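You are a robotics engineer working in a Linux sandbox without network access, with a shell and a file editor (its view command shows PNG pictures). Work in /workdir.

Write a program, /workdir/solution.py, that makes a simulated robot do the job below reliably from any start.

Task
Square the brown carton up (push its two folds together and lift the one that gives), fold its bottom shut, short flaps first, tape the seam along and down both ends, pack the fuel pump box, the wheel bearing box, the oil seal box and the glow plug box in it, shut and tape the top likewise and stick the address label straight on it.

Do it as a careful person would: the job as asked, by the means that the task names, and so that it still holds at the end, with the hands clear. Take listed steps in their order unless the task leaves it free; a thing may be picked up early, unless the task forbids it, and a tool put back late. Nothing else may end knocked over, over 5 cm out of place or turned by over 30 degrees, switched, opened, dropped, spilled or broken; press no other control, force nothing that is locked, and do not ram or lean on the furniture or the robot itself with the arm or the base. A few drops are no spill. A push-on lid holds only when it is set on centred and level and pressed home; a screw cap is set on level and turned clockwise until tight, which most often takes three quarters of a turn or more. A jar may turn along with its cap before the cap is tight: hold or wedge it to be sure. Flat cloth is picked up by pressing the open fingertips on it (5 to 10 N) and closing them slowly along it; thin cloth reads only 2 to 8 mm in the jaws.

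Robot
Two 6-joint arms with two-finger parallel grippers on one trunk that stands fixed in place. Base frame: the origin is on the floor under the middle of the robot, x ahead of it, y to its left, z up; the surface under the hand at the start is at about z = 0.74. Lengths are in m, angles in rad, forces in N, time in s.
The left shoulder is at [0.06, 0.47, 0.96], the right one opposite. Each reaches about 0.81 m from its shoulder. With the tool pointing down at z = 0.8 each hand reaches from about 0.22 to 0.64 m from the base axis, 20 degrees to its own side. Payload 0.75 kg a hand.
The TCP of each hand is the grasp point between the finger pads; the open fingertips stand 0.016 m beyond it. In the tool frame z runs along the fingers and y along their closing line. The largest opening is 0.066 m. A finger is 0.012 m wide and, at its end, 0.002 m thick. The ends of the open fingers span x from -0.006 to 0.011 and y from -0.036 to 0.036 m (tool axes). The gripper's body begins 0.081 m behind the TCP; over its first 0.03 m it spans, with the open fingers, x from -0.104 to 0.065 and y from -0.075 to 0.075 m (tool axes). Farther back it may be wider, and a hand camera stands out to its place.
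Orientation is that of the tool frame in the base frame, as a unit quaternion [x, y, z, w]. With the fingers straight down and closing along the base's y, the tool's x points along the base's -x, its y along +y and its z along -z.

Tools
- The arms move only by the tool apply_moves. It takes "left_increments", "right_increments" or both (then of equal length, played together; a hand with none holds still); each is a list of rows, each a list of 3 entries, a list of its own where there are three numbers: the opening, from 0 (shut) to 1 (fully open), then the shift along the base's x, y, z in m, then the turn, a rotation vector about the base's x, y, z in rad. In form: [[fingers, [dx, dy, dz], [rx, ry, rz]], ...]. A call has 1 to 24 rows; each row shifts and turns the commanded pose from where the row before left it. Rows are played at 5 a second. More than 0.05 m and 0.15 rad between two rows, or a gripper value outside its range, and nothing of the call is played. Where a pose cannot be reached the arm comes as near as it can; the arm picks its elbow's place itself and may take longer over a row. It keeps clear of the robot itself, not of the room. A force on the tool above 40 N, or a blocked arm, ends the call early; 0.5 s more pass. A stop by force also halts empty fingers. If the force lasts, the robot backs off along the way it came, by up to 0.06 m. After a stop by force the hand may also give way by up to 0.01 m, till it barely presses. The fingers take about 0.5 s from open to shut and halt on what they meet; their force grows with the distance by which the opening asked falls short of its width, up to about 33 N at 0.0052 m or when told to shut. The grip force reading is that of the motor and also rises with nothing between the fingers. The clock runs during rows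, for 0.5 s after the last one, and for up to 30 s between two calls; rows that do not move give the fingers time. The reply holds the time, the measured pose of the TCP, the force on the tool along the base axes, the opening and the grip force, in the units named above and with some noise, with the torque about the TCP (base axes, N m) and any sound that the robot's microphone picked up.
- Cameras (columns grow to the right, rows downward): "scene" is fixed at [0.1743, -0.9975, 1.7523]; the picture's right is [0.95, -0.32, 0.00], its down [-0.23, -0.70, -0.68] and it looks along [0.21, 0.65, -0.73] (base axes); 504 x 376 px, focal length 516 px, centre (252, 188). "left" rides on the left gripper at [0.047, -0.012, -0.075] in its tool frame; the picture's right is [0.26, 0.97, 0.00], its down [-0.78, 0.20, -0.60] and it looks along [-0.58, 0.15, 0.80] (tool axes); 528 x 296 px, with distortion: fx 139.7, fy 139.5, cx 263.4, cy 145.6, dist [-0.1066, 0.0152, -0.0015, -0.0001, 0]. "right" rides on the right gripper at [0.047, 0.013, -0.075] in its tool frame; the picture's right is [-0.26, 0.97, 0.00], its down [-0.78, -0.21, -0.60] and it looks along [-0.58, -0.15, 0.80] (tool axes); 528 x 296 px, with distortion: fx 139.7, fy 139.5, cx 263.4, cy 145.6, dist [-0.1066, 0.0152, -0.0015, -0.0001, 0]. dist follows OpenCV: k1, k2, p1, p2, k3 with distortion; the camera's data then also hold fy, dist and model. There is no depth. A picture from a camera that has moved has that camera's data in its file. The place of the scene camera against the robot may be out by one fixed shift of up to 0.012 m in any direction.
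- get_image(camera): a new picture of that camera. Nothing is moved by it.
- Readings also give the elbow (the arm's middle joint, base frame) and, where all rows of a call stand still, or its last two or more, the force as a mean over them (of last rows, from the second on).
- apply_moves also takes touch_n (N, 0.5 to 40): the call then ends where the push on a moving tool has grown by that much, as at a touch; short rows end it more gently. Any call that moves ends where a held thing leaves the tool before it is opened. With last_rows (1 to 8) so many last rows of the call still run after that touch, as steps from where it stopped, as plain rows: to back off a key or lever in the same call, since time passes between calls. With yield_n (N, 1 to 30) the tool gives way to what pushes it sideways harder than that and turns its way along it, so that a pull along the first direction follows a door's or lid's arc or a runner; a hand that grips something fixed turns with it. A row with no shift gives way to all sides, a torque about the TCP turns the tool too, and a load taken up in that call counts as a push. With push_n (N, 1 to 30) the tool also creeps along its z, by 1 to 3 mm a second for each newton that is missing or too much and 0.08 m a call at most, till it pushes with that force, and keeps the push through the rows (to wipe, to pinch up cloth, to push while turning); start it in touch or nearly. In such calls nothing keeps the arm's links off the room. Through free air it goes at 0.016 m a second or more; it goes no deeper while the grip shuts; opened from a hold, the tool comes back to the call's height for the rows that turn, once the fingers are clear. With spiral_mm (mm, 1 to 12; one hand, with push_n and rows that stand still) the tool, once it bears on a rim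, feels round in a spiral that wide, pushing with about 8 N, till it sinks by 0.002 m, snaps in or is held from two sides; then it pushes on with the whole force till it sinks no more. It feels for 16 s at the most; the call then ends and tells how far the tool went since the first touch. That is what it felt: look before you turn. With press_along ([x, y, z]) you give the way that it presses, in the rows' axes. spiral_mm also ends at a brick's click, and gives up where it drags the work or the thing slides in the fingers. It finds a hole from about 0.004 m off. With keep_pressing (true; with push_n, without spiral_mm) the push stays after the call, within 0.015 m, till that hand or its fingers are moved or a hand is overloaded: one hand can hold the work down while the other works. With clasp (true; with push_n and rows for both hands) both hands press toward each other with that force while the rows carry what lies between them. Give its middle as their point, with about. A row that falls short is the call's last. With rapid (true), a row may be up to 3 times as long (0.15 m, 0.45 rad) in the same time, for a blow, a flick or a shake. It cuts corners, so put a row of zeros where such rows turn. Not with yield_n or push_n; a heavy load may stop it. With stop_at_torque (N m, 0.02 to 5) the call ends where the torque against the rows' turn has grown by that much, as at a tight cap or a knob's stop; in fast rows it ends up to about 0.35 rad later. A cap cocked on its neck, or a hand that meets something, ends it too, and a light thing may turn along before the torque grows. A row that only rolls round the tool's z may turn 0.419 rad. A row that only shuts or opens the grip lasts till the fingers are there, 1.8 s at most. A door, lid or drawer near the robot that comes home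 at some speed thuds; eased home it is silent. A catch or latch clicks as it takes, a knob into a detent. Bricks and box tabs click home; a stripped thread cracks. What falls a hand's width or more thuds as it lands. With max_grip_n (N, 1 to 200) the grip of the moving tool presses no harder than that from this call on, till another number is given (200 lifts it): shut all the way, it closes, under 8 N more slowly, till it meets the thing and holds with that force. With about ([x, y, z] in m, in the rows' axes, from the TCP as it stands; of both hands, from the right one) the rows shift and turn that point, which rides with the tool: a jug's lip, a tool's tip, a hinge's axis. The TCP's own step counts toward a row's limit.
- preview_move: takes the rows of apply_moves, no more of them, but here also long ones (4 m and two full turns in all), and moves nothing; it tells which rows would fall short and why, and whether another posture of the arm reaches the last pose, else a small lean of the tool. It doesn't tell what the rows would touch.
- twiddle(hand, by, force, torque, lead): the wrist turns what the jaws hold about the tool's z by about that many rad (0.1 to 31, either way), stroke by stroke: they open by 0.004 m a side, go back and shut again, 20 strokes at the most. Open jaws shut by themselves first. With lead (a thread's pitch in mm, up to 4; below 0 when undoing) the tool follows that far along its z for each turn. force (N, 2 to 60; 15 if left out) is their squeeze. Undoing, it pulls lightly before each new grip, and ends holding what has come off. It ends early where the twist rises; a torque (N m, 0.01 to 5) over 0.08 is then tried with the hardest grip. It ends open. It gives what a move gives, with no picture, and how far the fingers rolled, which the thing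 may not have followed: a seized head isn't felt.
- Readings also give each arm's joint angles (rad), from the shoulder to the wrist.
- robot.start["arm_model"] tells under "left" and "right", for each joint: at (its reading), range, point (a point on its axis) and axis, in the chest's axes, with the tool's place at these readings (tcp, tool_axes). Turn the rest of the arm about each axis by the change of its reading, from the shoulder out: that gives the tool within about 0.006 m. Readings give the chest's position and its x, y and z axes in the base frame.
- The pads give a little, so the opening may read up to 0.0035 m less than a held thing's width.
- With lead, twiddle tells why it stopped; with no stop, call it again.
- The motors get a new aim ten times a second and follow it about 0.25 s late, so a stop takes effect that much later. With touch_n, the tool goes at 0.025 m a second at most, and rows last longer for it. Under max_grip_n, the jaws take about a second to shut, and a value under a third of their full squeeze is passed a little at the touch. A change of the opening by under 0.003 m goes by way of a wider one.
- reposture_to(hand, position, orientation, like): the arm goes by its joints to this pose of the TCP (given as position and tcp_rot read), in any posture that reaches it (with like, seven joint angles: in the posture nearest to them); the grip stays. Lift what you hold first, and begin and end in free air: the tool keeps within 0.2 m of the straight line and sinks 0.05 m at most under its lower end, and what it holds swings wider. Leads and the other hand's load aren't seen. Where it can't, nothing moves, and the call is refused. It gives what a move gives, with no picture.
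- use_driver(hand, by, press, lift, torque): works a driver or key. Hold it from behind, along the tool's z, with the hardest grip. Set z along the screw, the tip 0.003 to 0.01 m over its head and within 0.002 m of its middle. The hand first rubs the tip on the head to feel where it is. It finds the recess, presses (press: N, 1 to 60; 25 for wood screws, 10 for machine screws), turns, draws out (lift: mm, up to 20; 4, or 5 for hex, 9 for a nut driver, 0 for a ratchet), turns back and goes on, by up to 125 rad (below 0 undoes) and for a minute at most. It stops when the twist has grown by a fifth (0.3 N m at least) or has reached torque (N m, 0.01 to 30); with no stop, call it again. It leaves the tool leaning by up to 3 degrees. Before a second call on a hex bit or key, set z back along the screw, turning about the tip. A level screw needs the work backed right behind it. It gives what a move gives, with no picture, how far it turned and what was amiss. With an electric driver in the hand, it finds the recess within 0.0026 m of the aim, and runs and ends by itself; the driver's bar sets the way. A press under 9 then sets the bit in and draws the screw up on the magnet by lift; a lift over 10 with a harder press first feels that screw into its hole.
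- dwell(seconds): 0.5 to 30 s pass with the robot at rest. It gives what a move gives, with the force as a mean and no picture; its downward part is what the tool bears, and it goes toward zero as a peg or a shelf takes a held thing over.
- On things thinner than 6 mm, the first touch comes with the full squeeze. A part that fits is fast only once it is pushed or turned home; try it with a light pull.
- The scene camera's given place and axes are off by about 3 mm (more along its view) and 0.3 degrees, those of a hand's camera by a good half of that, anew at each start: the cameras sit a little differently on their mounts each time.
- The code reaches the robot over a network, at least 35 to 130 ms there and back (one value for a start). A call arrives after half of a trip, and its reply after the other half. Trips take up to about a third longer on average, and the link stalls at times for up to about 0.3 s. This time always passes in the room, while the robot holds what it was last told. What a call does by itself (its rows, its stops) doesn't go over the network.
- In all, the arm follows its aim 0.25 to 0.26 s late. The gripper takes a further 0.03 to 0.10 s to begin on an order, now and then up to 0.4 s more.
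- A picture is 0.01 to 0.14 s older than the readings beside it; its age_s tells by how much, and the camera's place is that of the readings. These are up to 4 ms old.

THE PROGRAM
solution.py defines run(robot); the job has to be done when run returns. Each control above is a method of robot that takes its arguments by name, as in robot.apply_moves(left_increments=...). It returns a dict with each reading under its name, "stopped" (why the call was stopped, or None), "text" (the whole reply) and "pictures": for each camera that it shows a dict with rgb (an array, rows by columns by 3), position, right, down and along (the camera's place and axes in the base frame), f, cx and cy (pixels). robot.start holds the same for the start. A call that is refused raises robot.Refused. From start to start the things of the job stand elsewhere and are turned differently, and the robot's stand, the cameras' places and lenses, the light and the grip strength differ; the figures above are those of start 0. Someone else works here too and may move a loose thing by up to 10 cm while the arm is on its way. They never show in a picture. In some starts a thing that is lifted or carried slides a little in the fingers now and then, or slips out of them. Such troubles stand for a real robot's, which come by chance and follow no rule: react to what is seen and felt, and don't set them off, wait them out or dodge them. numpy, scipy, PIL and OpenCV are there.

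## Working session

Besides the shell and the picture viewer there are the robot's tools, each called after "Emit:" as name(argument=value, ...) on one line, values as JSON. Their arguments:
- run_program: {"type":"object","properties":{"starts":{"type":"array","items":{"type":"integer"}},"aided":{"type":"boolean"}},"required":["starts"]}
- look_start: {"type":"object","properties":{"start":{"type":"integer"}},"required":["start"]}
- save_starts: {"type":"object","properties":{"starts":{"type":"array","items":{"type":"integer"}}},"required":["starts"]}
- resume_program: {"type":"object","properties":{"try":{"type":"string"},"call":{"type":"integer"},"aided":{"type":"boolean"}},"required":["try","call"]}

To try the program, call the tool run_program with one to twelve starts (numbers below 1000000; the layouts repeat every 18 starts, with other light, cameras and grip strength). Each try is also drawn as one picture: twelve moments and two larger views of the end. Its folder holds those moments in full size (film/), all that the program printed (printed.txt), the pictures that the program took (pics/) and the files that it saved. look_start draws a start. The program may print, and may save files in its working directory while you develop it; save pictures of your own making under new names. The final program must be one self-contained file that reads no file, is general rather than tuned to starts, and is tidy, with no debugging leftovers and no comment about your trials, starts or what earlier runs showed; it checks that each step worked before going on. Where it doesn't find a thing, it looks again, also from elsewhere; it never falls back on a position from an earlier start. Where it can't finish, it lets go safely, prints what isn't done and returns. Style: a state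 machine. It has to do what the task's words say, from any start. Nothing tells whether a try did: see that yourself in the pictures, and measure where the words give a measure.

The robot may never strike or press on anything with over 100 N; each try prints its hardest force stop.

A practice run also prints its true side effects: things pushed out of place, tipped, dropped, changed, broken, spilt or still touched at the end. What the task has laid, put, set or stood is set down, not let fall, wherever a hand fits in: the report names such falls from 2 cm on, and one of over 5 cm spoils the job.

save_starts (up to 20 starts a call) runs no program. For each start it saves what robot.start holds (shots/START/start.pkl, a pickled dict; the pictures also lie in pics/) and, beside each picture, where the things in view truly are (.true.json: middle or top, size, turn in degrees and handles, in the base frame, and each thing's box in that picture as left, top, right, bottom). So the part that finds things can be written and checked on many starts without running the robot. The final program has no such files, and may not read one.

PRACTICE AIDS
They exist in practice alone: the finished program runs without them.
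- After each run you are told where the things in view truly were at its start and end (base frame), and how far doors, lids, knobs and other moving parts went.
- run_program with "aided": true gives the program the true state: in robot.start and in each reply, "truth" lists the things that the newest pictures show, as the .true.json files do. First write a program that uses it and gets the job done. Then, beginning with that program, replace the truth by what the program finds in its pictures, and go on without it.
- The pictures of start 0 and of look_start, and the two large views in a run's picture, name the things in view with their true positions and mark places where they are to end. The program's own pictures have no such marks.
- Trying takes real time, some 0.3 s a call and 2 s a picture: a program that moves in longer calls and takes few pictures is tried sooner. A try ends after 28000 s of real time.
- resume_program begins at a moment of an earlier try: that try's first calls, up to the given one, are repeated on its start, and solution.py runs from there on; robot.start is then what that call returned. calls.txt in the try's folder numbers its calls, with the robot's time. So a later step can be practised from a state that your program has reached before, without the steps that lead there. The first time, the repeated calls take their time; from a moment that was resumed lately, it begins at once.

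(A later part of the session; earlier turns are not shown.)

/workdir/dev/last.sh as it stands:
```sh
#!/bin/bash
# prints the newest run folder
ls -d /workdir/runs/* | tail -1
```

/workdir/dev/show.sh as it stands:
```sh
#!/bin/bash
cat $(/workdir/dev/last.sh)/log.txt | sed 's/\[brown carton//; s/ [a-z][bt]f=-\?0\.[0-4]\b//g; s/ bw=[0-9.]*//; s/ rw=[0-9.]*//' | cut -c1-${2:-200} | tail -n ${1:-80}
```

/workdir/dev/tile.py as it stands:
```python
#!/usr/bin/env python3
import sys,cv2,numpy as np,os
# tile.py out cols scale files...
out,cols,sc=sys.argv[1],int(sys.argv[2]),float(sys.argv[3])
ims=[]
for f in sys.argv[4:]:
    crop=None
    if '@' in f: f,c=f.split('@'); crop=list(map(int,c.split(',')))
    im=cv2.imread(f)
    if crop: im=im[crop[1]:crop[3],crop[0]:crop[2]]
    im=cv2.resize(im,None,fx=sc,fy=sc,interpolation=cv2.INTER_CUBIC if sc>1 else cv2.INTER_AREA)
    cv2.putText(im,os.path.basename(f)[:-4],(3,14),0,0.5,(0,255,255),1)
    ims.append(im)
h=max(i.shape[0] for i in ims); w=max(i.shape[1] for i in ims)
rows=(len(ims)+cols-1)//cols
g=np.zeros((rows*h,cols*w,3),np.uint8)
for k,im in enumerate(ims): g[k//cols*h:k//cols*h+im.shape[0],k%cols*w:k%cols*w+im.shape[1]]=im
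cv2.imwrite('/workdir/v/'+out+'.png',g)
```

Emit:
resume_program(try="019_start1", call=21, aided=true)

```text
start 1: the program ran to its end; ended at 61 s after 36 calls; force stops 0; side effects: sp carton left is still touched; sp gun is still touched; picture: runs/021_start1/film.png
truly, at the start (base frame, m): brown carton middle [0.425, -0.127, 0.742], turned -90.0 degrees; fuel pump box middle [0.378, 0.225, 0.76], turned -78.0 degrees; brown carton inside top [0.38, -0.127, 0.818], turned -90.0 degrees; wheel bearing box middle [0.574, 0.017, 0.752], turned 171.0 degrees; oil seal box middle [0.428, 0.103, 0.756], turned -112.0 degrees; glow plug box middle [0.301, 0.192, 0.754], turned -104.0 degrees; address label middle [0.56, 0.133, 0.815], turned -90.0 degrees; brown carton back wall middle [0.425, -0.277, 0.751], turned to 178.0 degrees (shut 90.0, open 0.0); brown carton back top flap middle [0.514, -0.277, 0.751], turned to 0.0 degrees (shut 90.0, open 0.0); brown carton back bottom flap middle [0.336, -0.277, 0.751], turned to 0.0 degrees (shut 90.0, open 0.0); brown carton front top flap middle [0.514, -0.127, 0.742], turned to 0.0 degrees (shut 90.0, open 0.0); brown carton left wall middle [0.425, -0.092, 0.748], turned to 2.0 degrees (shut 90.0, open 0.0); brown carton left top flap middle [0.51, -0.092, 0.748], turned to 0.0 degrees (shut 90.0, open 0.0); brown carton front bottom flap middle [0.336, -0.127, 0.742], turned to 0.0 degrees (shut 90.0, open 0.0); brown carton left bottom flap middle [0.34, -0.092, 0.748], turned to 0.0 degrees (shut 90.0, open 0.0); red tape gun middle [0.464, -0.543, 0.769], turned 10.0 degrees
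truly, at the end (base frame, m): brown carton middle [0.44, -0.149, 0.742], turned -89.0 degrees; fuel pump box middle [0.378, 0.225, 0.76], turned -78.0 degrees; wheel bearing box middle [0.574, 0.017, 0.752], turned 171.0 degrees; oil seal box middle [0.428, 0.103, 0.756], turned -112.0 degrees; glow plug box middle [0.301, 0.192, 0.754], turned -104.0 degrees; address label middle [0.56, 0.133, 0.815], turned -90.0 degrees; red tape gun middle [0.34, -0.231, 0.942], turned -7.0 degrees; brown carton left wall middle [0.44, -0.114, 0.748], turned to 2.0 degrees (shut 90.0, open 0.0); brown carton left bottom flap middle [0.355, -0.115, 0.748], turned to 0.0 degrees (shut 90.0, open 0.0); brown carton left top flap middle [0.525, -0.113, 0.748], turned to 0.0 degrees (shut 90.0, open 0.0); brown carton front bottom flap middle [0.351, -0.15, 0.742], turned to 0.2 degrees (shut 90.0, open 0.0); brown carton front top flap middle [0.529, -0.148, 0.742], turned to 0.0 degrees (shut 90.0, open 0.0); brown carton back bottom flap middle [0.353, -0.3, 0.751], turned to 0.3 degrees (shut 90.0, open 0.0); label feeder middle [0.586, 0.133, 0.777], turned -90.0 degrees; brown carton back wall middle [0.442, -0.299, 0.751], turned to 178.0 degrees (shut 90.0, open 0.0); brown carton back top flap middle [0.531, -0.298, 0.751], turned to 0.0 degrees (shut 90.0, open 0.0)
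truly, parts that move: brown carton back wall turns from 90 (shut) to 0 (open) degrees: 178 at the start, 178 to 178 on the way, 178 at the end; brown carton back top flap turns from 90 (shut) to 0 (open) degrees: 0 at the start, 0 to 0 on the way, 0 at the end; brown carton back bottom flap turns from 90 (shut) to 0 (open) degrees: 0 at the start, 0 to 0.3 on the way, 0.3 at the end; brown carton front top flap turns from 90 (shut) to 0 (open) degrees: 0 at the start, 0 to 0.1 on the way, 0 at the end; brown carton left wall turns from 90 (shut) to 0 (open) degrees: 2 at the start, 2 to 2 on the way, 2 at the end; brown carton left top flap turns from 90 (shut) to 0 (open) degrees: 0 at the start, 0 to 0 on the way, 0 at the end; brown carton front bottom flap turns from 90 (shut) to 0 (open) degrees: 0 at the start, 0 to 0.2 on the way, 0.2 at the end; brown carton left bottom flap turns from 90 (shut) to 0 (open) degrees: 0 at the start, 0 to 0.2 on the way, 0 at the end
```

```bash
cd /workdir; dev/show.sh 80 200 | grep -v '^   C'; P=$(dev/last.sh)/pics; python dev/tile.py out 3 2.2 $(for f in $(ls $P/*scene.png | tail -n 12 | awk 'NR%4==0'); do echo $f@180,60,390,240; done; for f in $(ls $P/*left.png | tail -n 3); do echo $f@150,60,360,240; done)
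```

```text
 #1 l at (419,-46,806) err (-5,4,-26) rot (2,2,-0) F (2,-4,-2) w 66.0 
 #2 l at (419,-17,807) err (-6,4,-24) rot (2,2,-0) F (2,-2,-2) w 66.0 
 #3 l at (432,-34,772) err (7,-4,21) rot (-2,-1,0) F (-5,9,22) w 65.6 
 #4 r at (509,-196,987) err (-2,-2,-16) rot (-2,2,0) F (-1,0,-4) w 20.8 
      roller (483,-207,794) T (0.01,0.21,0.02)
   GUN low red tape gun {'centre': [0.529, -0.205, 0.939], 'yaw': -9.0, 'tilt': 89, 'foot_top_z': [0.781, 1.096], 'handles': [[0.507, -0.206, 1.031]]}
 #6 r at (511,-195,958) err (0,-0,-6) rot (-1,1,0) F (0,-0,2) w 20.8 
      roller (487,-202,764) T (-0.13,0.27,-0.01)
 #7 r at (513,-194,957) err (2,1,2) rot (0,1,-0) F (0,-1,7) w 20.8 
      roller (490,-198,764) T (-0.17,0.40,0.04)
   GUN down red tape gun {'centre': [0.533, -0.202, 0.909], 'yaw': 0.0, 'tilt': 90, 'foot_top_z': [0.751, 1.066], 'handles': [[0.509, -0.204, 1.001]]}
 #9 r at (479,-196,958) err (8,-2,2) rot (1,0,-1) F (3,-0,8) w 20.8 
      roller (457,-199,764) T (-0.08,0.14,0.02)
 #10 r at (440,-197,957) err (9,-2,1) rot (1,1,-1) F (4,-0,8) w 20.8 
      roller (417,-199,763) T (0.05,0.17,0.01)
   GUN drag red tape gun {'centre': [0.459, -0.206, 0.909], 'yaw': -5.0, 'tilt': 89, 'foot_top_z': [0.751, 1.067], 'handles': [[0.435, -0.207, 1.001]]}
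 #12 r at (432,-199,988) err (1,-4,-26) rot (-1,3,-0) F (1,0,-6) w 20.8 
      roller (401,-209,796) T (0.03,0.05,-0.04)
   GUN lift red tape gun {'centre': [0.45, -0.21, 0.939], 'yaw': -61.0, 'tilt': 87, 'foot_top_z': [0.783, 1.095], 'handles': [[0.43, -0.208, 1.032]]}
 #15 r at (592,-205,957) err (1,-1,-20) rot (-1,2,0) F (-5,-1,-4) w 20.8 
      roller (486,-214,793) T (0.07,-0.08,-0.02)
   GUN low red tape gun {'centre': [0.591, -0.214, 0.904], 'yaw': -176.0, 'tilt': 91, 'foot_top_z': [0.738, 1.07], 'handles': [[0.611, -0.213, 0.997]]}
 #17 r at (592,-205,929) err (1,-0,-8) rot (-1,1,-0) F (1,-0,1) w 20.8 
      roller (487,-212,765) T (-0.19,0.38,0.03)
 #18 r at (592,-204,924) err (1,0,-5) rot (-0,1,-0) F (1,-0,2) w 20.8 
      roller (487,-210,760) T (-0.18,0.54,0.06)
   GUN down red tape gun {'centre': [0.588, -0.214, 0.871], 'yaw': -174.0, 'tilt': 90, 'foot_top_z': [0.706, 1.036], 'handles': [[0.612, -0.212, 0.963]]}
 #20 r at (552,-208,911) err (2,-3,-18) rot (-1,3,-1) F (5,-0,2) w 21.6 
      roller (442,-213,750) T (-0.07,0.72,0.06)
 #21 r at (513,-209,911) err (2,-4,-18) rot (-1,3,-1) F (4,1,0) w 21.6 
      roller (403,-215,750) T (-0.04,0.58,0.04)
   GUN drag red tape gun {'centre': [0.502, -0.222, 0.859], 'yaw': -173.0, 'tilt': 88, 'foot_top_z': [0.694, 1.023], 'handles': [[0.536, -0.216, 0.947]]}
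 #23 r at (511,-208,957) err (1,-4,-30) rot (-1,3,-0) F (1,0,-6) w 21.2 
      roller (401,-218,796) T (0.08,-0.14,-0.04)
   GUN lift red tape gun {'centre': [0.501, -0.222, 0.904], 'yaw': -171.0, 'tilt': 88, 'foot_top_z': [0.739, 1.069], 'handles': [[0.534, -0.215, 0.993]]}
 #26 r at (382,-217,956) err (1,-2,-16) rot (-1,3,-0) F (4,0,-5) w 21.2 
      roller (484,-226,790) T (0.08,0.25,0.06)
   GUN low red tape gun {'centre': [0.422, -0.23, 0.925], 'yaw': -7.0, 'tilt': 83, 'foot_top_z': [0.761, 1.089], 'handles': [[0.354, -0.225, 0.992]]}
 #28 r at (384,-216,932) err (3,-1,-0) rot (-0,0,-0) F (0,-1,3) w 21.2 
      roller (493,-223,770) T (-0.14,-0.20,-0.01)
 #29 r at (384,-216,925) err (3,-1,1) rot (-0,-0,0) F (-1,-1,4) w 20.8 
      roller (494,-222,764) T (-0.07,-0.39,-0.03)
   GUN down red tape gun {'centre': [0.426, -0.227, 0.902], 'yaw': -5.0, 'tilt': 84, 'foot_top_z': [0.746, 1.058], 'handles': [[0.348, -0.224, 0.957]]}
 #31 r at (348,-216,922) err (7,-2,-2) rot (-0,-0,-0) F (2,1,2) w 20.8 
      roller (458,-223,761) T (-0.02,-0.60,0.03)
 #32 r at (307,-215,922) err (6,-0,-2) rot (-0,-0,-0) F (3,0,1) w 20.8 
      roller (416,-221,761) T (0.03,-0.56,0.05)
   GUN drag red tape gun {'centre': [0.348, -0.227, 0.9], 'yaw': -5.0, 'tilt': 83, 'foot_top_z': [0.746, 1.055], 'handles': [[0.27, -0.223, 0.954]]}
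 #34 r at (299,-218,967) err (-3,-3,-15) rot (-1,3,-0) F (0,-0,-7) w 20.8 
      roller (399,-228,801) T (0.08,0.23,0.03)
   GUN lift red tape gun {'centre': [0.34, -0.231, 0.942], 'yaw': -7.0, 'tilt': 82, 'foot_top_z': [0.784, 1.101], 'handles': [[0.265, -0.226, 1.0]]}
```

View /workdir/v/out.png

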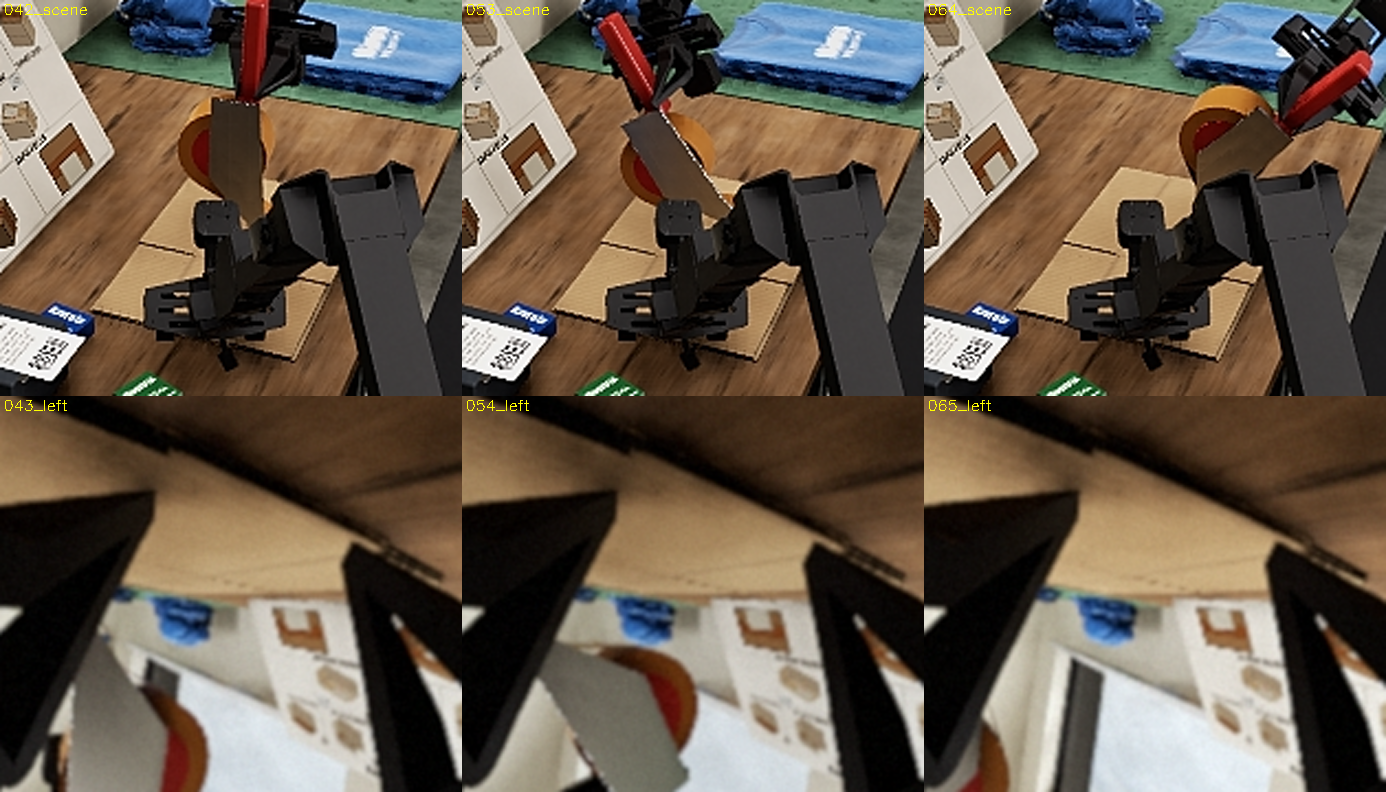

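```bash
cd /workdir; ls; ls dev; cat dev/lib0.py; cat dev/mk.sh dev/show.sh dev/last.sh
```

```text
__pycache__
dev
pics
runs
shots
solution.py
start0
v
cam.py
dry.py
e1.py
e2.py
e3.py
e4.py
e5.py
e6.py
e7.py
kin.py
last.sh
layouts.py
lib0.py
mk.sh
show.sh
tile.py
import time, pickle, cv2
DOWN=np.array([[-1.,0,0],[0,1,0],[0,0,-1]])
def rv(R): return Rot.from_matrix(R).as_rotvec()
def mat(v): return Rot.from_rotvec(v).as_matrix()
def unit(v):
    v=np.asarray(v,float); return v/np.linalg.norm(v)
def frame(z,x):
    z=unit(z); x=np.asarray(x,float); x=unit(x-z*(x@z)); return np.column_stack([x,np.cross(z,x),z])
def fm(v,d=0): return '('+','.join(f'{x:.{d}f}' for x in v)+')'
class Bot:
    def __init__(s,robot):
        s.r=robot; s.last=robot.start; s.log=[]; s.n=0; s.quiet=False
        s.cmd={h:list(s.meas(h)) for h in ('left','right')}
        s.grip={h:min(1.0,s.last[h+'_gripper_width']/0.066) for h in ('left','right')}
    def meas(s,h):
        return np.array(s.last[h+'_position']),Rot.from_quat(s.last[h+'_tcp_rot']).as_matrix()
    def rows(s,h,p,R,g,n):
        p0,R0=s.cmd[h]; dp=(np.asarray(p)-p0)/n; dr=rv(R@R0.T)/n
        return [[float(g),dp.tolist(),dr.tolist()] for _ in range(n)]
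    def need(s,h,p,R,step,turn):
        p0,R0=s.cmd[h]
        return int(max(1,np.ceil(np.linalg.norm(np.asarray(p)-p0)/step),np.ceil(np.linalg.norm(rv(R@R0.T))/turn)))
    def move(s,step=0.04,turn=0.14,tag='',**kw):
        tg={h:kw.pop(h) for h in ('left','right') if h in kw}
        for h in tg:
            t=list(tg[h])+[None]*2
            tg[h]=(s.cmd[h][0] if t[0] is None else np.asarray(t[0],float), s.cmd[h][1] if t[1] is None else t[1], s.grip[h] if t[2] is None else t[2])
        for h,t in tg.items():
            w=path_check(h,s.last[h+'_joint angles'],*s.cmd[h],t[0],t[1])
            if w: print('   PATH',h,w)
        n=max(s.need(h,t[0],t[1],step,turn) for h,t in tg.items())
        rows={h:s.rows(h,*t,n) for h,t in tg.items()}
        for i in range(0,n,24):
            s.last=s.r.apply_moves(**{h+'_increments':rows[h][i:i+24] for h in tg},**kw)
            s.n+=1; s.notes()
            if s.last['stopped']: break
        for h,t in tg.items():
            s.cmd[h]=[t[0],t[1]]; s.grip[h]=t[2]
            p,R=s.meas(h)
            if not s.quiet: print(f"{tag} #{s.n} {h[0]} at {fm(p*1000)} err {fm((p-t[0])*1000)} rot {fm(np.degrees(rv(R@t[1].T)))} F {fm(s.last[h+'_contact_force'])} w {s.last[h+'_gripper_width']*1000:.1f} {s.last['stopped'] or ''}")
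            if s.last['stopped'] or any(k.startswith(h+' hand out of reach') for k in s.last): s.cmd[h]=[p,R]
        if any('out of reach' in k for k in s.last): raise RuntimeError('short')
        return s.last
    def notes(s):
        import re
        for l in s.last['text'].split('\n'):
            if not re.match(r"(time_s|left_|right_|chest |(left|right) joints allow)",l): print('      NOTE',l[:300])
    def pic(s,c):
        r=s.r.get_image(camera=c); s.n+=1; s.log.append(r); return r
    def truth(s,tag='',cam='scene',extra=()):
        r=s.pic(cam); o=[]
        for t in r.get('truth',[]):
            n=t['name']
            if 'now' in t: o.append(f"{''.join(w[0] for w in n.split()[2:])}={t['now']:.1f}")
            elif n in('brown carton',)+tuple(extra): o.append(f"[{n} {t['centre']} yaw {t['yaw']} tilt {t.get('tilt')}]")
        print('   TRUTH',tag,' '.join(sorted(o)))
        return r
def tool(az,tilt,roll=0.0):
    """fingers lean by tilt from straight down toward azimuth az (degrees)"""
    return Rz(np.radians(az))@Ry(-np.radians(tilt))@DOWN@Rz(np.radians(roll))
def tip(p,R): return np.asarray(p,float)-R[:,2]*0.016
def feel(b,h,step=0.002,lim=4.0):
    """go down till the table is met; returns read z"""
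    for i in range(20):
        p0=b.meas(h)[0]
        b.move(**{h:(b.cmd[h][0]-[0,0,0.004],)},tag='feel') if False else None
        b.quiet=True; b.move(**{h:(b.cmd[h][0]-[0,0,0.004],)}); b.quiet=False
        if b.last[h+'_contact_force'][2]>lim+2: break
    print('feel',h,b.meas(h)[0],b.last[h+'_contact_force'])
    return b.meas(h)[0][2]
def settle(b,h,p,n=4,tol=0.0007,axes=(0,1,2)):
    for i in range(n):
        e=np.asarray(p)-b.meas(h)[0]; m=np.zeros(3); m[list(axes)]=1; e*=m
        if np.abs(e).max()<tol: break
        b.quiet=True; b.move(**{h:(b.cmd[h][0]+e,)}); b.quiet=False
    print('settle',h,i,fm((b.meas(h)[0]-p)*1000,1))
import builtins
_LOG=open('log.txt','w')
def print(*a,**k):
    builtins.print(*a,file=_LOG,flush=True,**k)
def low(p,R,g=1.0):
    """TCP such that the lower finger's tip is at p"""
    y=R[:,1]*(1 if R[2,1]<0 else -1)
    return np.asarray(p,float)-R[:,2]*0.016-y*0.033*g
def ik_near(side,p,R,q0):
    """solution on the branch next to q0, joint limits ignored"""
    s=SIGN[side]; w=np.asarray(p)-R[:,2]*HAND-SH[side]
    az=np.arctan2(w[1],w[0]); r=np.hypot(w[0],w[1]); d=np.linalg.norm(w)
    c=(d*d-UP*UP-FORE*FORE)/(2*UP*FORE)
    if abs(c)>1: return None
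    b=np.arccos(c); a=np.arctan2(r,w[2])-np.arctan2(FORE*np.sin(b),UP+FORE*np.cos(b))
    q1=a-OFF; q2=b+OFF
    M=(Rz(az)@Ry(q1+q2)).T@R
    best=None
    for sg in (1,-1):
        q4=sg*np.arccos(np.clip(M[2,2],-1,1))
        q3=np.arctan2(sg*M[1,2],sg*M[0,2]); q5=np.arctan2(sg*M[2,1],-sg*M[2,0])
        q=np.array([s*az,q1,q2,s*q3,q4,s*q5]); q=q0+(q-q0+np.pi)%(2*np.pi)-np.pi
        if best is None or np.abs(q-q0).sum()<np.abs(best-q0).sum(): best=q
    return best
def path_check(side,q,p0,R0,p1,R1):
    q=six(q); dr=rv(R1@R0.T); n=int(max(2,np.linalg.norm(p1-p0)/0.02,np.linalg.norm(dr)/0.08))
    for i in range(1,n+1):
        q2=ik_near(side,p0+(p1-p0)*i/n,mat(dr*i/n)@R0,q)
        if q2 is None: return f'unreachable at {i}/{n}'
        if np.any(q2<LIM[:,0]) or np.any(q2>LIM[:,1]): return f'limit at {i}/{n} {fm(q2,2)}'
        if np.abs(q2-q).max()>0.6: return f'jump at {i}/{n} {fm(q2,2)}'
        q=q2
    return None
def margin(q):
    return min((q-LIM[:,0]).min(),(LIM[:,1]-q).min())
def jmove(b,tag='',**tg):
    """joint-space transfer; target (p,R,g,branch)"""
    for h,t in tg.items():
        t=list(t)+[None]*2
        q0=six(b.last[h+'_joint angles'])
        sols=[q for q in ik(h,t[0],t[1]) if t[3] is None or np.sign(q[4])==t[3]]
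        if not sols: print('   NO IK',h,fm(t[0]*1000)); raise RuntimeError('no ik')
        q1=max(sols,key=lambda q:min(margin(q),0.5)-0.05*np.abs(q-q0).sum())
        b.last=b.r.reposture_to(hand=h,position=[float(v) for v in t[0]],orientation=Rot.from_matrix(t[1]).as_quat().tolist(),like=np.insert(q1,2,0).tolist()); b.n+=1; b.notes()
        b.cmd[h]=[np.asarray(t[0],float),t[1]]; p,R=b.meas(h)
        print(f"{tag} #{b.n} {h[0]} J at {fm(p*1000)} err {fm((p-b.cmd[h][0])*1000)} q {fm(six(b.last[h+'_joint angles']),2)} want {fm(q1,2)}")
        if t[2] is not None and t[2]!=b.grip[h]: b.move(**{h:(None,None,t[2])})
def carton(b):
    r=b.truth(); d={t['name']:t for t in r.get('truth',[])}
    if 'brown carton' not in d: return None
    t=d['brown carton']; a=np.radians(t['yaw']+90); c=np.array(t['centre']); c[2]=0
    return lambda x,y,z: c+Rz(a)@[x,y,z]
#!/bin/bash
cd /workdir/dev
(sed '/^if __name__/,$d' kin.py; cat lib0.py; cat "$@") > ../solution.py
python3 -m py_compile ../solution.py
#!/bin/bash
cat $(/workdir/dev/last.sh)/log.txt | sed 's/\[brown carton//; s/ [a-z][bt]f=-\?0\.[0-4]\b//g; s/ bw=[0-9.]*//; s/ rw=[0-9.]*//' | cut -c1-${2:-200} | tail -n ${1:-80}
#!/bin/bash
# prints the newest run folder
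ls -d /workdir/runs/* | tail -1
```

```bash
cd /workdir; cat dev/kin.py; cat dev/dry.py; cat dev/cam.py; cat dev/tile.py; ls tries 2>/dev/null | tail -30
```

```text
import numpy as np
from scipy.spatial.transform import Rotation as Rot
SIGN={'left':-1.0,'right':1.0}
SH={'left':np.array([0.06,0.47,0.96]),'right':np.array([0.06,-0.47,0.96])}
UP=np.hypot(0.3,0.06); OFF=np.arctan2(0.06,0.3); FORE=0.3; HAND=0.2
LIM=np.array([[-3.054,3.054],[-1.815,1.2217],[0.035,3.106],[-3.054,3.054],[-1.8326,2.199],[-3.054,3.054]])
def Rz(a):
    c,s=np.cos(a),np.sin(a); return np.array([[c,-s,0],[s,c,0],[0,0,1.]])
def Ry(a):
    c,s=np.cos(a),np.sin(a); return np.array([[c,0,s],[0,1.,0],[-s,0,c]])
def Rx(a):
    c,s=np.cos(a),np.sin(a); return np.array([[1.,0,0],[0,c,-s],[0,s,c]])
def six(q):
    q=np.asarray(q,float)
    return q if len(q)==6 else q[[0,1,3,4,5,6]]
def fk(side,q,full=False):
    q=six(q); s=SIGN[side]
    R0=Rz(s*q[0]); e=SH[side]+R0@Ry(q[1]+OFF)@[0,0,UP]
    R1=R0@Ry(q[1]+q[2]); w=e+R1@[0,0,FORE]
    R=R1@Rz(s*q[3])@Ry(q[4])@Rz(s*q[5])
    p=w+R@[0,0,HAND]
    return (p,R,e,w) if full else (p,R)
def ik(side,p,R,margin=0.0):
    s=SIGN[side]; w=np.asarray(p)-R[:,2]*HAND-SH[side]
    az=np.arctan2(w[1],w[0]); r=np.hypot(w[0],w[1]); d=np.linalg.norm(w)
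    c=(d*d-UP*UP-FORE*FORE)/(2*UP*FORE)
    if abs(c)>1: return []
    b=np.arccos(c); a=np.arctan2(r,w[2])-np.arctan2(FORE*np.sin(b),UP+FORE*np.cos(b))
    q1=a-OFF; q2=b+OFF
    M=(Rz(az)@Ry(q1+q2)).T@R
    out=[]
    for sg in (1,-1):
        q4=sg*np.arccos(np.clip(M[2,2],-1,1))
        q3=np.arctan2(sg*M[1,2],sg*M[0,2]); q5=np.arctan2(sg*M[2,1],-sg*M[2,0])
        q=np.array([s*az,q1,q2,s*q3,q4,s*q5])
        if np.all(q>=LIM[:,0]+margin) and np.all(q<=LIM[:,1]-margin): out.append(q)
    return out
if __name__=='__main__':
    import pickle
    for i in range(0,18,3):
        st=pickle.load(open(f'../shots/{i}/start.pkl','rb'))
        for sd in ('left','right'):
            q=st[sd+'_joint angles']; p,R=fk(sd,q)
            print(i,sd,np.round(p-st[sd+'_position'],4),np.round(Rot.from_matrix(R.T@Rot.from_quat(st[sd+'_tcp_rot']).as_matrix()).as_rotvec(),3),np.round(ik(sd,p,R)[0]-six(q),4))
"""kinematic dry run of solution.py: python dry.py START"""
import sys,os,pickle,numpy as np
sys.path.insert(0,'/workdir'); os.makedirs('/tmp/dry',exist_ok=True); os.chdir('/tmp/dry')
import solution as S
class Fake:
    class Refused(Exception): pass
    def __init__(s,k):
        s.start=pickle.load(open(f'/workdir/shots/{k}/start.pkl','rb'))
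        s.q={h:S.six(s.start[h+'_joint angles']) for h in('left','right')}
        s.c={h:list(S.fk(h,s.q[h])) for h in s.q}; s.g={h:1.0 for h in s.q}; s.n=0
    def rep(s):
        r={'stopped':None,'text':'time_s','pictures':{},'truth':[]}
        for h in s.q:
            p,R=s.c[h]; r[h+'_position']=p.tolist(); r[h+'_tcp_rot']=S.Rot.from_matrix(R).as_quat().tolist()
            low=(p+R[:,2]*0.016)[2]-abs(R[2,1])*0.033*s.g[h]
            r[h+'_contact_force']=r[h+'_mean force']=[0,0,max(0,0.742-low)*1600]; r[h+'_gripper_width']=0.066*s.g[h]; r[h+'_finger_force']=0; r[h+'_torque']=[0,0,0]
            r[h+'_joint angles']=np.insert(s.q[h],2,0).tolist()
        return r
    def apply_moves(s,**kw):
        s.n+=1
        for h in s.q:
            rows=kw.get(h+'_increments') or []
            assert len(rows)<=24
            for g,d,r in rows:
                assert np.linalg.norm(d)<=0.05 and np.linalg.norm(r)<=0.15,(d,r)
                s.c[h]=[s.c[h][0]+d,S.mat(r)@s.c[h][1]]; s.g[h]=g
                q=S.ik_near(h,*s.c[h],s.q[h])
                if q is None or S.margin(q)<0: print('call',s.n,h,'FALLS SHORT',np.round(s.c[h][0],3),None if q is None else np.round(q,2)); break
                s.q[h]=q
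        return s.rep()
    def reposture_to(s,hand,position,orientation,like):
        s.n+=1; s.q[hand]=S.six(like); s.c[hand]=list(S.fk(hand,s.q[hand])); return s.rep()
    def get_image(s,camera): s.n+=1; return s.rep()
    def dwell(s,seconds): s.n+=1; return s.rep()
f=Fake(int(sys.argv[1])); S.run(f); print('calls',f.n); os.system("grep -E 'PATH|NO IK| J ' log.txt | head -20")
import numpy as np, cv2, json
class Cam:
    def __init__(s,d):
        s.p=np.array(d['position'],float); s.R=np.column_stack([d['right'],d['down'],d['along']]).astype(float)
        s.K=np.array([[d['f'],0,d['cx']],[0,d.get('fy',d['f']),d['cy']],[0,0,1.]]); s.dist=np.array(d.get('dist',[0]*5),float)
    def proj(s,P):
        P=np.asarray(P,float); c=(P.reshape(-1,3)-s.p)@s.R
        z=np.maximum(c[:,2],1e-4); x=c[:,0]/z; y=c[:,1]/z; r2=x*x+y*y; k1,k2,p1,p2,k3=s.dist
        g=1+k1*r2+k2*r2*r2
        u=x*g+2*p1*x*y+p2*(r2+2*x*x); v=y*g+p1*(r2+2*y*y)+2*p2*x*y
        o=np.stack([u*s.K[0,0]+s.K[0,2],v*s.K[1,1]+s.K[1,2]],1); o[c[:,2]<1e-3]=-1e4
        return o.reshape(P.shape[:-1]+(2,))
    def ray(s,uv):
        n=cv2.undistortPointsIter(np.asarray(uv,float).reshape(-1,1,2),s.K,s.dist,None,None,(3,50,1e-8)).reshape(-1,2)
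        d=np.c_[n,np.ones(len(n))]@s.R.T; return d/np.linalg.norm(d,axis=1)[:,None]
    def onz(s,uv,z):
        d=s.ray(uv); return s.p+d*((z-s.p[2])/d[:,2])[:,None]
def load(f): return cv2.imread(f),Cam(json.load(open(f[:-4]+'.json')))
def topview(im,cam,z,x0,x1,y0,y1,res,grid=0.1):
    xs=np.arange(x1,x0,-res); ys=np.arange(y1,y0,-res)
    X,Y=np.meshgrid(xs,ys,indexing='ij'); uv=cam.proj(np.dstack([X,Y,np.full_like(X,z)])).astype(np.float32)
    o=cv2.remap(im,uv[...,0],uv[...,1],cv2.INTER_CUBIC)
    if grid:
        for x in np.arange(np.ceil(x0/grid)*grid,x1,grid):
            r=int(round((x1-x)/res)); o[r:r+1,::3]=(255,255,0); cv2.putText(o,f'{x:.2f}',(2,r-2),0,0.4,(0,255,255),1)
        for y in np.arange(np.ceil(y0/grid)*grid,y1,grid):
            c=int(round((y1-y)/res)); o[::3,c:c+1]=(255,255,0); cv2.putText(o,f'{y:.2f}',(c+2,12),0,0.4,(0,255,255),1)
    return o
#!/usr/bin/env python3
import sys,cv2,numpy as np,os
# tile.py out cols scale files...
out,cols,sc=sys.argv[1],int(sys.argv[2]),float(sys.argv[3])
ims=[]
for f in sys.argv[4:]:
    crop=None
    if '@' in f: f,c=f.split('@'); crop=list(map(int,c.split(',')))
    im=cv2.imread(f)
    if crop: im=im[crop[1]:crop[3],crop[0]:crop[2]]
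    im=cv2.resize(im,None,fx=sc,fy=sc,interpolation=cv2.INTER_CUBIC if sc>1 else cv2.INTER_AREA)
    cv2.putText(im,os.path.basename(f)[:-4],(3,14),0,0.5,(0,255,255),1)
    ims.append(im)
h=max(i.shape[0] for i in ims); w=max(i.shape[1] for i in ims)
rows=(len(ims)+cols-1)//cols
g=np.zeros((rows*h,cols*w,3),np.uint8)
for k,im in enumerate(ims): g[k//cols*h:k//cols*h+im.shape[0],k%cols*w:k%cols*w+im.shape[1]]=im
cv2.imwrite('/workdir/v/'+out+'.png',g)
```

View /workdir/start0/pics/000_scene.png

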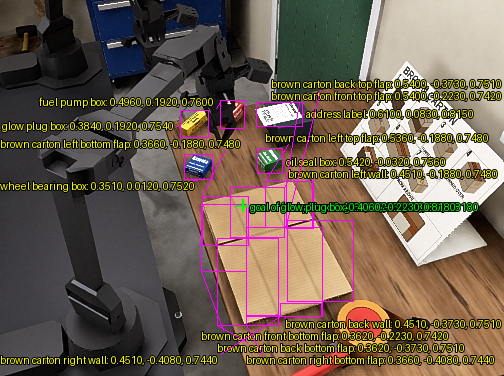

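```bash
cd /workdir; cat dev/e5.py dev/e6.py dev/e7.py; ls runs; ls pics | head -40; cat start0/pics/000_scene.json | head -c 1500; echo; cat shots/1/pics/*scene.true.json | head -c 6000
```

```text
def gun(b,tag,cam='right'):
    r=b.pic(cam)
    for t in r.get('truth',[]):
        if 'tape' in t['name']: print('   GUN',tag,{k:v for k,v in t.items() if k not in('box','size')})
def run(robot):
    b=Bot(robot)
    G=lambda X,Y,z: np.array([0.464,-0.543,0])+Rz(np.radians(10))@[X,Y,z]
    R=tool(10,0); RL=tool(-60,40,0)
    jmove(b,left=(tip([0.42,-0.05,0.85],RL),RL,1.0),right=(G(-0.045,-0.017,0.88),R,1.0))
    b.move(left=(tip([0.42,-0.05,0.75],RL),),right=(G(-0.045,-0.017,0.80),))
    settle(b,'right',G(-0.045,-0.017,0.80),axes=(0,1)); gun(b,'above')
    b.move(right=(b.cmd['right'][0]*[1,1,0]+[0,0,0.762],),step=0.01)
    b.move(right=(None,None,0.0)); gun(b,'gripped'); print(b.last['right_finger_force'])
    b.move(right=(b.cmd['right'][0]+[0,0,0.2],),step=0.015); gun(b,'lifted'); gun(b,'lifted','scene')
    r=robot.dwell(seconds=2); b.n+=1; print(r['right_mean force'],r['right_torque'])
    RH=tool(0,90)
    jmove(b,right=(np.array([0.45,-0.36,1.03]),RH,None,-1)); gun(b,'up'); gun(b,'up','scene'); b.pic('left')
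    r=robot.dwell(seconds=2); b.n+=1; print(r['right_mean force'],r['right_torque'])
def gun(b,tag,cam='scene'):
    r=b.pic(cam)
    for t in r.get('truth',[]):
        if 'tape' in t['name']: print('   GUN',tag,{k:v for k,v in t.items() if k not in('box','size','name')}); g=t
        if t['name']=='brown carton': print('   C',t['centre'],t['yaw'])
def run(robot):
    b=Bot(robot); b.grip['right']=0.0
    b.cmd['right']=[np.array([0.428,-0.572,0.962]),tool(10,0)]; b.cmd['left']=[tip([0.42,-0.05,0.75],tool(-60,40)),tool(-60,40)]
    RL=tool(-60,45,0)
    b.move(left=(tip([0.43,-0.06,0.80],RL),RL),right=([0.45,-0.5,1.05],))
    b.move(left=(tip([0.43,-0.09,0.80],RL),),right=([0.48,-0.35,1.05],tool(-90,0)),turn=0.1)
    b.move(left=(tip([0.43,-0.09,0.735],RL),),right=([0.50,-0.20,1.02],tool(90,62,180)),turn=0.07); gun(b,'up'); b.pic('left'); b.pic('right')
    r=robot.dwell(seconds=2); b.n+=1; print(r['right_mean force'],r['right_torque'])
def gun(b,tag,cam='scene'):
    r=b.pic(cam)
    for t in r.get('truth',[]):
        if 'tape' in t['name']: print('   GUN',tag,t['name'],{k:v for k,v in t.items() if k not in('box','size','name')}); g=t
        if t['name']=='brown carton': print('   C',t['centre'],t['yaw'])
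def run(robot):
    b=Bot(robot); b.grip['right']=0.0
    RL=tool(-60,45,0); RG=tool(90,62,180)
    b.cmd['right']=[np.array([0.50,-0.20,1.02]),RG]; b.cmd['left']=[tip([0.43,-0.09,0.735],RL),RL]
    off=RG.T@(np.array([0.481,-0.224,0.814])-[0.502,-0.205,1.007])
    def to(p,gam,**k):
        R=Ry(-np.radians(gam))@tool(90,66,180)
        b.move(right=(np.array(p)-R@off,R),**k); print('      roller',fm((b.meas('right')[0]+b.meas('right')[1]@off)*1000),'T',fm(b.last['right_torque'],2))
    b.move(left=(tip([0.43,-0.06,0.82],RL),)); b.move(left=(tip([0.43,-0.03,0.82],RL),)); b.move(left=(tip([0.43,-0.04,0.74],RL),))
    for gam,y in((0,-0.2),(-25,-0.21),(40,-0.22)):
        to([0.49,y,0.81],gam); gun(b,'low')
        to([0.49,y,0.77],gam,step=0.01); to([0.49,y,0.762],gam); gun(b,'down')
        to([0.45,y,0.762],gam,step=0.006); to([0.41,y,0.762],gam,step=0.006); gun(b,'drag')
        to([0.41,y,0.82],gam,step=0.01); gun(b,'lift'); b.pic('left')
002_start1
003_start1
004_start1
005_start1
006_start1
007_start1
008_start0
009_start16
010_start16
011_start16
012_start16
013_start16
014_start16
015_start16
016_start16
017_start1
018_start1
019_start1
020_start1
021_start1
{"position": [0.1743, -0.9975, 1.7523], "right": [0.9491, -0.3151, 0.0], "down": [-0.2307, -0.6951, -0.6809], "along": [0.2145, 0.6462, -0.7324], "f": 516.5, "cx": 252.0, "cy": 188.0, "age_s": 0.049}
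{"time_s": 0.0, "things": [{"name": "brown carton", "centre": [0.425, -0.127, 0.742], "size": [0.22, 0.101, 0.004], "yaw": -90.0, "tilt": 0, "foot_top_z": [0.74, 0.743], "box": [248, 189, 307, 225]}, {"name": "fuel pump box", "centre": [0.378, 0.225, 0.76], "size": [0.085, 0.052, 0.04], "yaw": -78.0, "tilt": 0, "foot_top_z": [0.74, 0.78], "box": [230, 262, 262, 307]}, {"name": "brown carton inside", "top": [0.38, -0.127, 0.818], "size": [0.208, 0.138], "yaw": -90.0}, {"name": "wheel bearing box", "centre": [0.574, 0.017, 0.752], "size": [0.056, 0.056, 0.024], "yaw": 171.0, "tilt": 0, "foot_top_z": [0.74, 0.764], "box": [199, 197, 223, 216]}, {"name": "oil seal box", "centre": [0.428, 0.103, 0.756], "size": [0.052, 0.052, 0.032], "yaw": -112.0, "tilt": 0, "foot_top_z": [0.74, 0.772], "box": [231, 229, 263, 259]}, {"name": "glow plug box", "centre": [0.301, 0.192, 0.754], "size": [0.095, 0.028, 0.028], "yaw": -104.0, "tilt": 0, "foot_top_z": [0.74, 0.768], "box": [268, 266, 304, 306]}, {"name": "address label", "centre": [0.56, 0.133, 0.815], "size": [0.076, 0.114, 0.0], "yaw": -90.0, "tilt": 0, "foot_top_z": [0.814, 0.816], "box": [158, 202, 218, 233]}, {"name": "brown carton back wall", "centre": [0.425, -0.277, 0.751], "moves": "turns", "axis": [-1.0, 0.0, 0.0], "pivot": [0.425, -0.387, 0.749], "now": 178.0, "shut_open": [90.0, 0.0], "box": [270, 144, 328, 190]}, {"name": "brown carton back top flap", "centre": [0.514, -0.277, 0.751], "handles": [[0.544, -0.277, 0.751]], "moves": "turns", "axis": [0.0, 1.0, 0.0], "pivot": [0.476, -0.277, 0.751], "now": 0.0, "shut_open": [90.0, 0.0], "box": [245, 140, 295, 181]}, {"name": "brown carton back bottom flap", "centre": [0.336, -0.277, 0.751], "handles": [[0.306, -0.313, 0.751]], "moves": "turns", "axis": [0.0, -1.0, 0.0], "pivot":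 [0.374, -0.277, 0.751], "now": 0.0, "shut_open": [90.0, 0.0], "box": [306, 151, 353, 196]}, {"name": "brown carton front top flap", "centre": [0.514, -0.127, 0.742], "handles": [[0.544, -0.127, 0.742]], "moves": "turns", "axis": [0.0, -1.0, 0.0], "pivot": [0.476, -0.127, 0.742], "now": 0.0, "shut_open": [90.0, 0.0], "box": [223, 176, 268, 214]}, {"name": "brown carton left wall", "centre": [0.425, -0.092, 0.748], "moves": "turns", "axis": [-1.0, 0.0, 0.0], "pivot": [0.425, -0.167, 0.749], "now": 2.0, "shut_open": [90.0, 0.0], "box": [250, 181, 304, 223]}, {"name": "brown carton left top flap", "centre": [0.51, -0.092, 0.748], "handles": [[0.54, -0.092, 0.748]], "moves": "turns", "axis": [0.0, 1.0, -0.03], "pivot": [0.472, -0.092, 0.748], "now": 0.0, "shut_open": [90.0, 0.0], "box": [223, 176, 271, 213]}, {"name": "brown carton front bottom flap", "centre": [0.336, -0.127, 0.742], "handles": [[0.306, -0.091, 0.742]], "moves": "turns", "axis": [0.0, 1.0, 0.0], "pivot": [0.374, -0.127, 0.742], "now": 0.0, "shut_open": [90.0, 0.0], "box": [287, 185, 340, 232]}, {"name": "brown carton left bottom flap", "centre": [0.34, -0.092, 0.748], "handles": [[0.31, -0.116, 0.749]], "moves": "turns", "axis": [0.0, -1.0, 0.03], "pivot": [0.378, -0.092, 0.748], "now": 0.0, "shut_open": [90.0, 0.0], "box": [286, 190, 331, 230]}, {"name": "red tape gun", "centre": [0.464, -0.543, 0.769], "size": [0.307, 0.125, 0.058], "yaw": 10.0, "tilt": 0, "foot_top_z": [0.74, 0.798], "handles": [[0.375, -0.576, 0.769]], "box": [276, 100, 341, 133]}]}
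```

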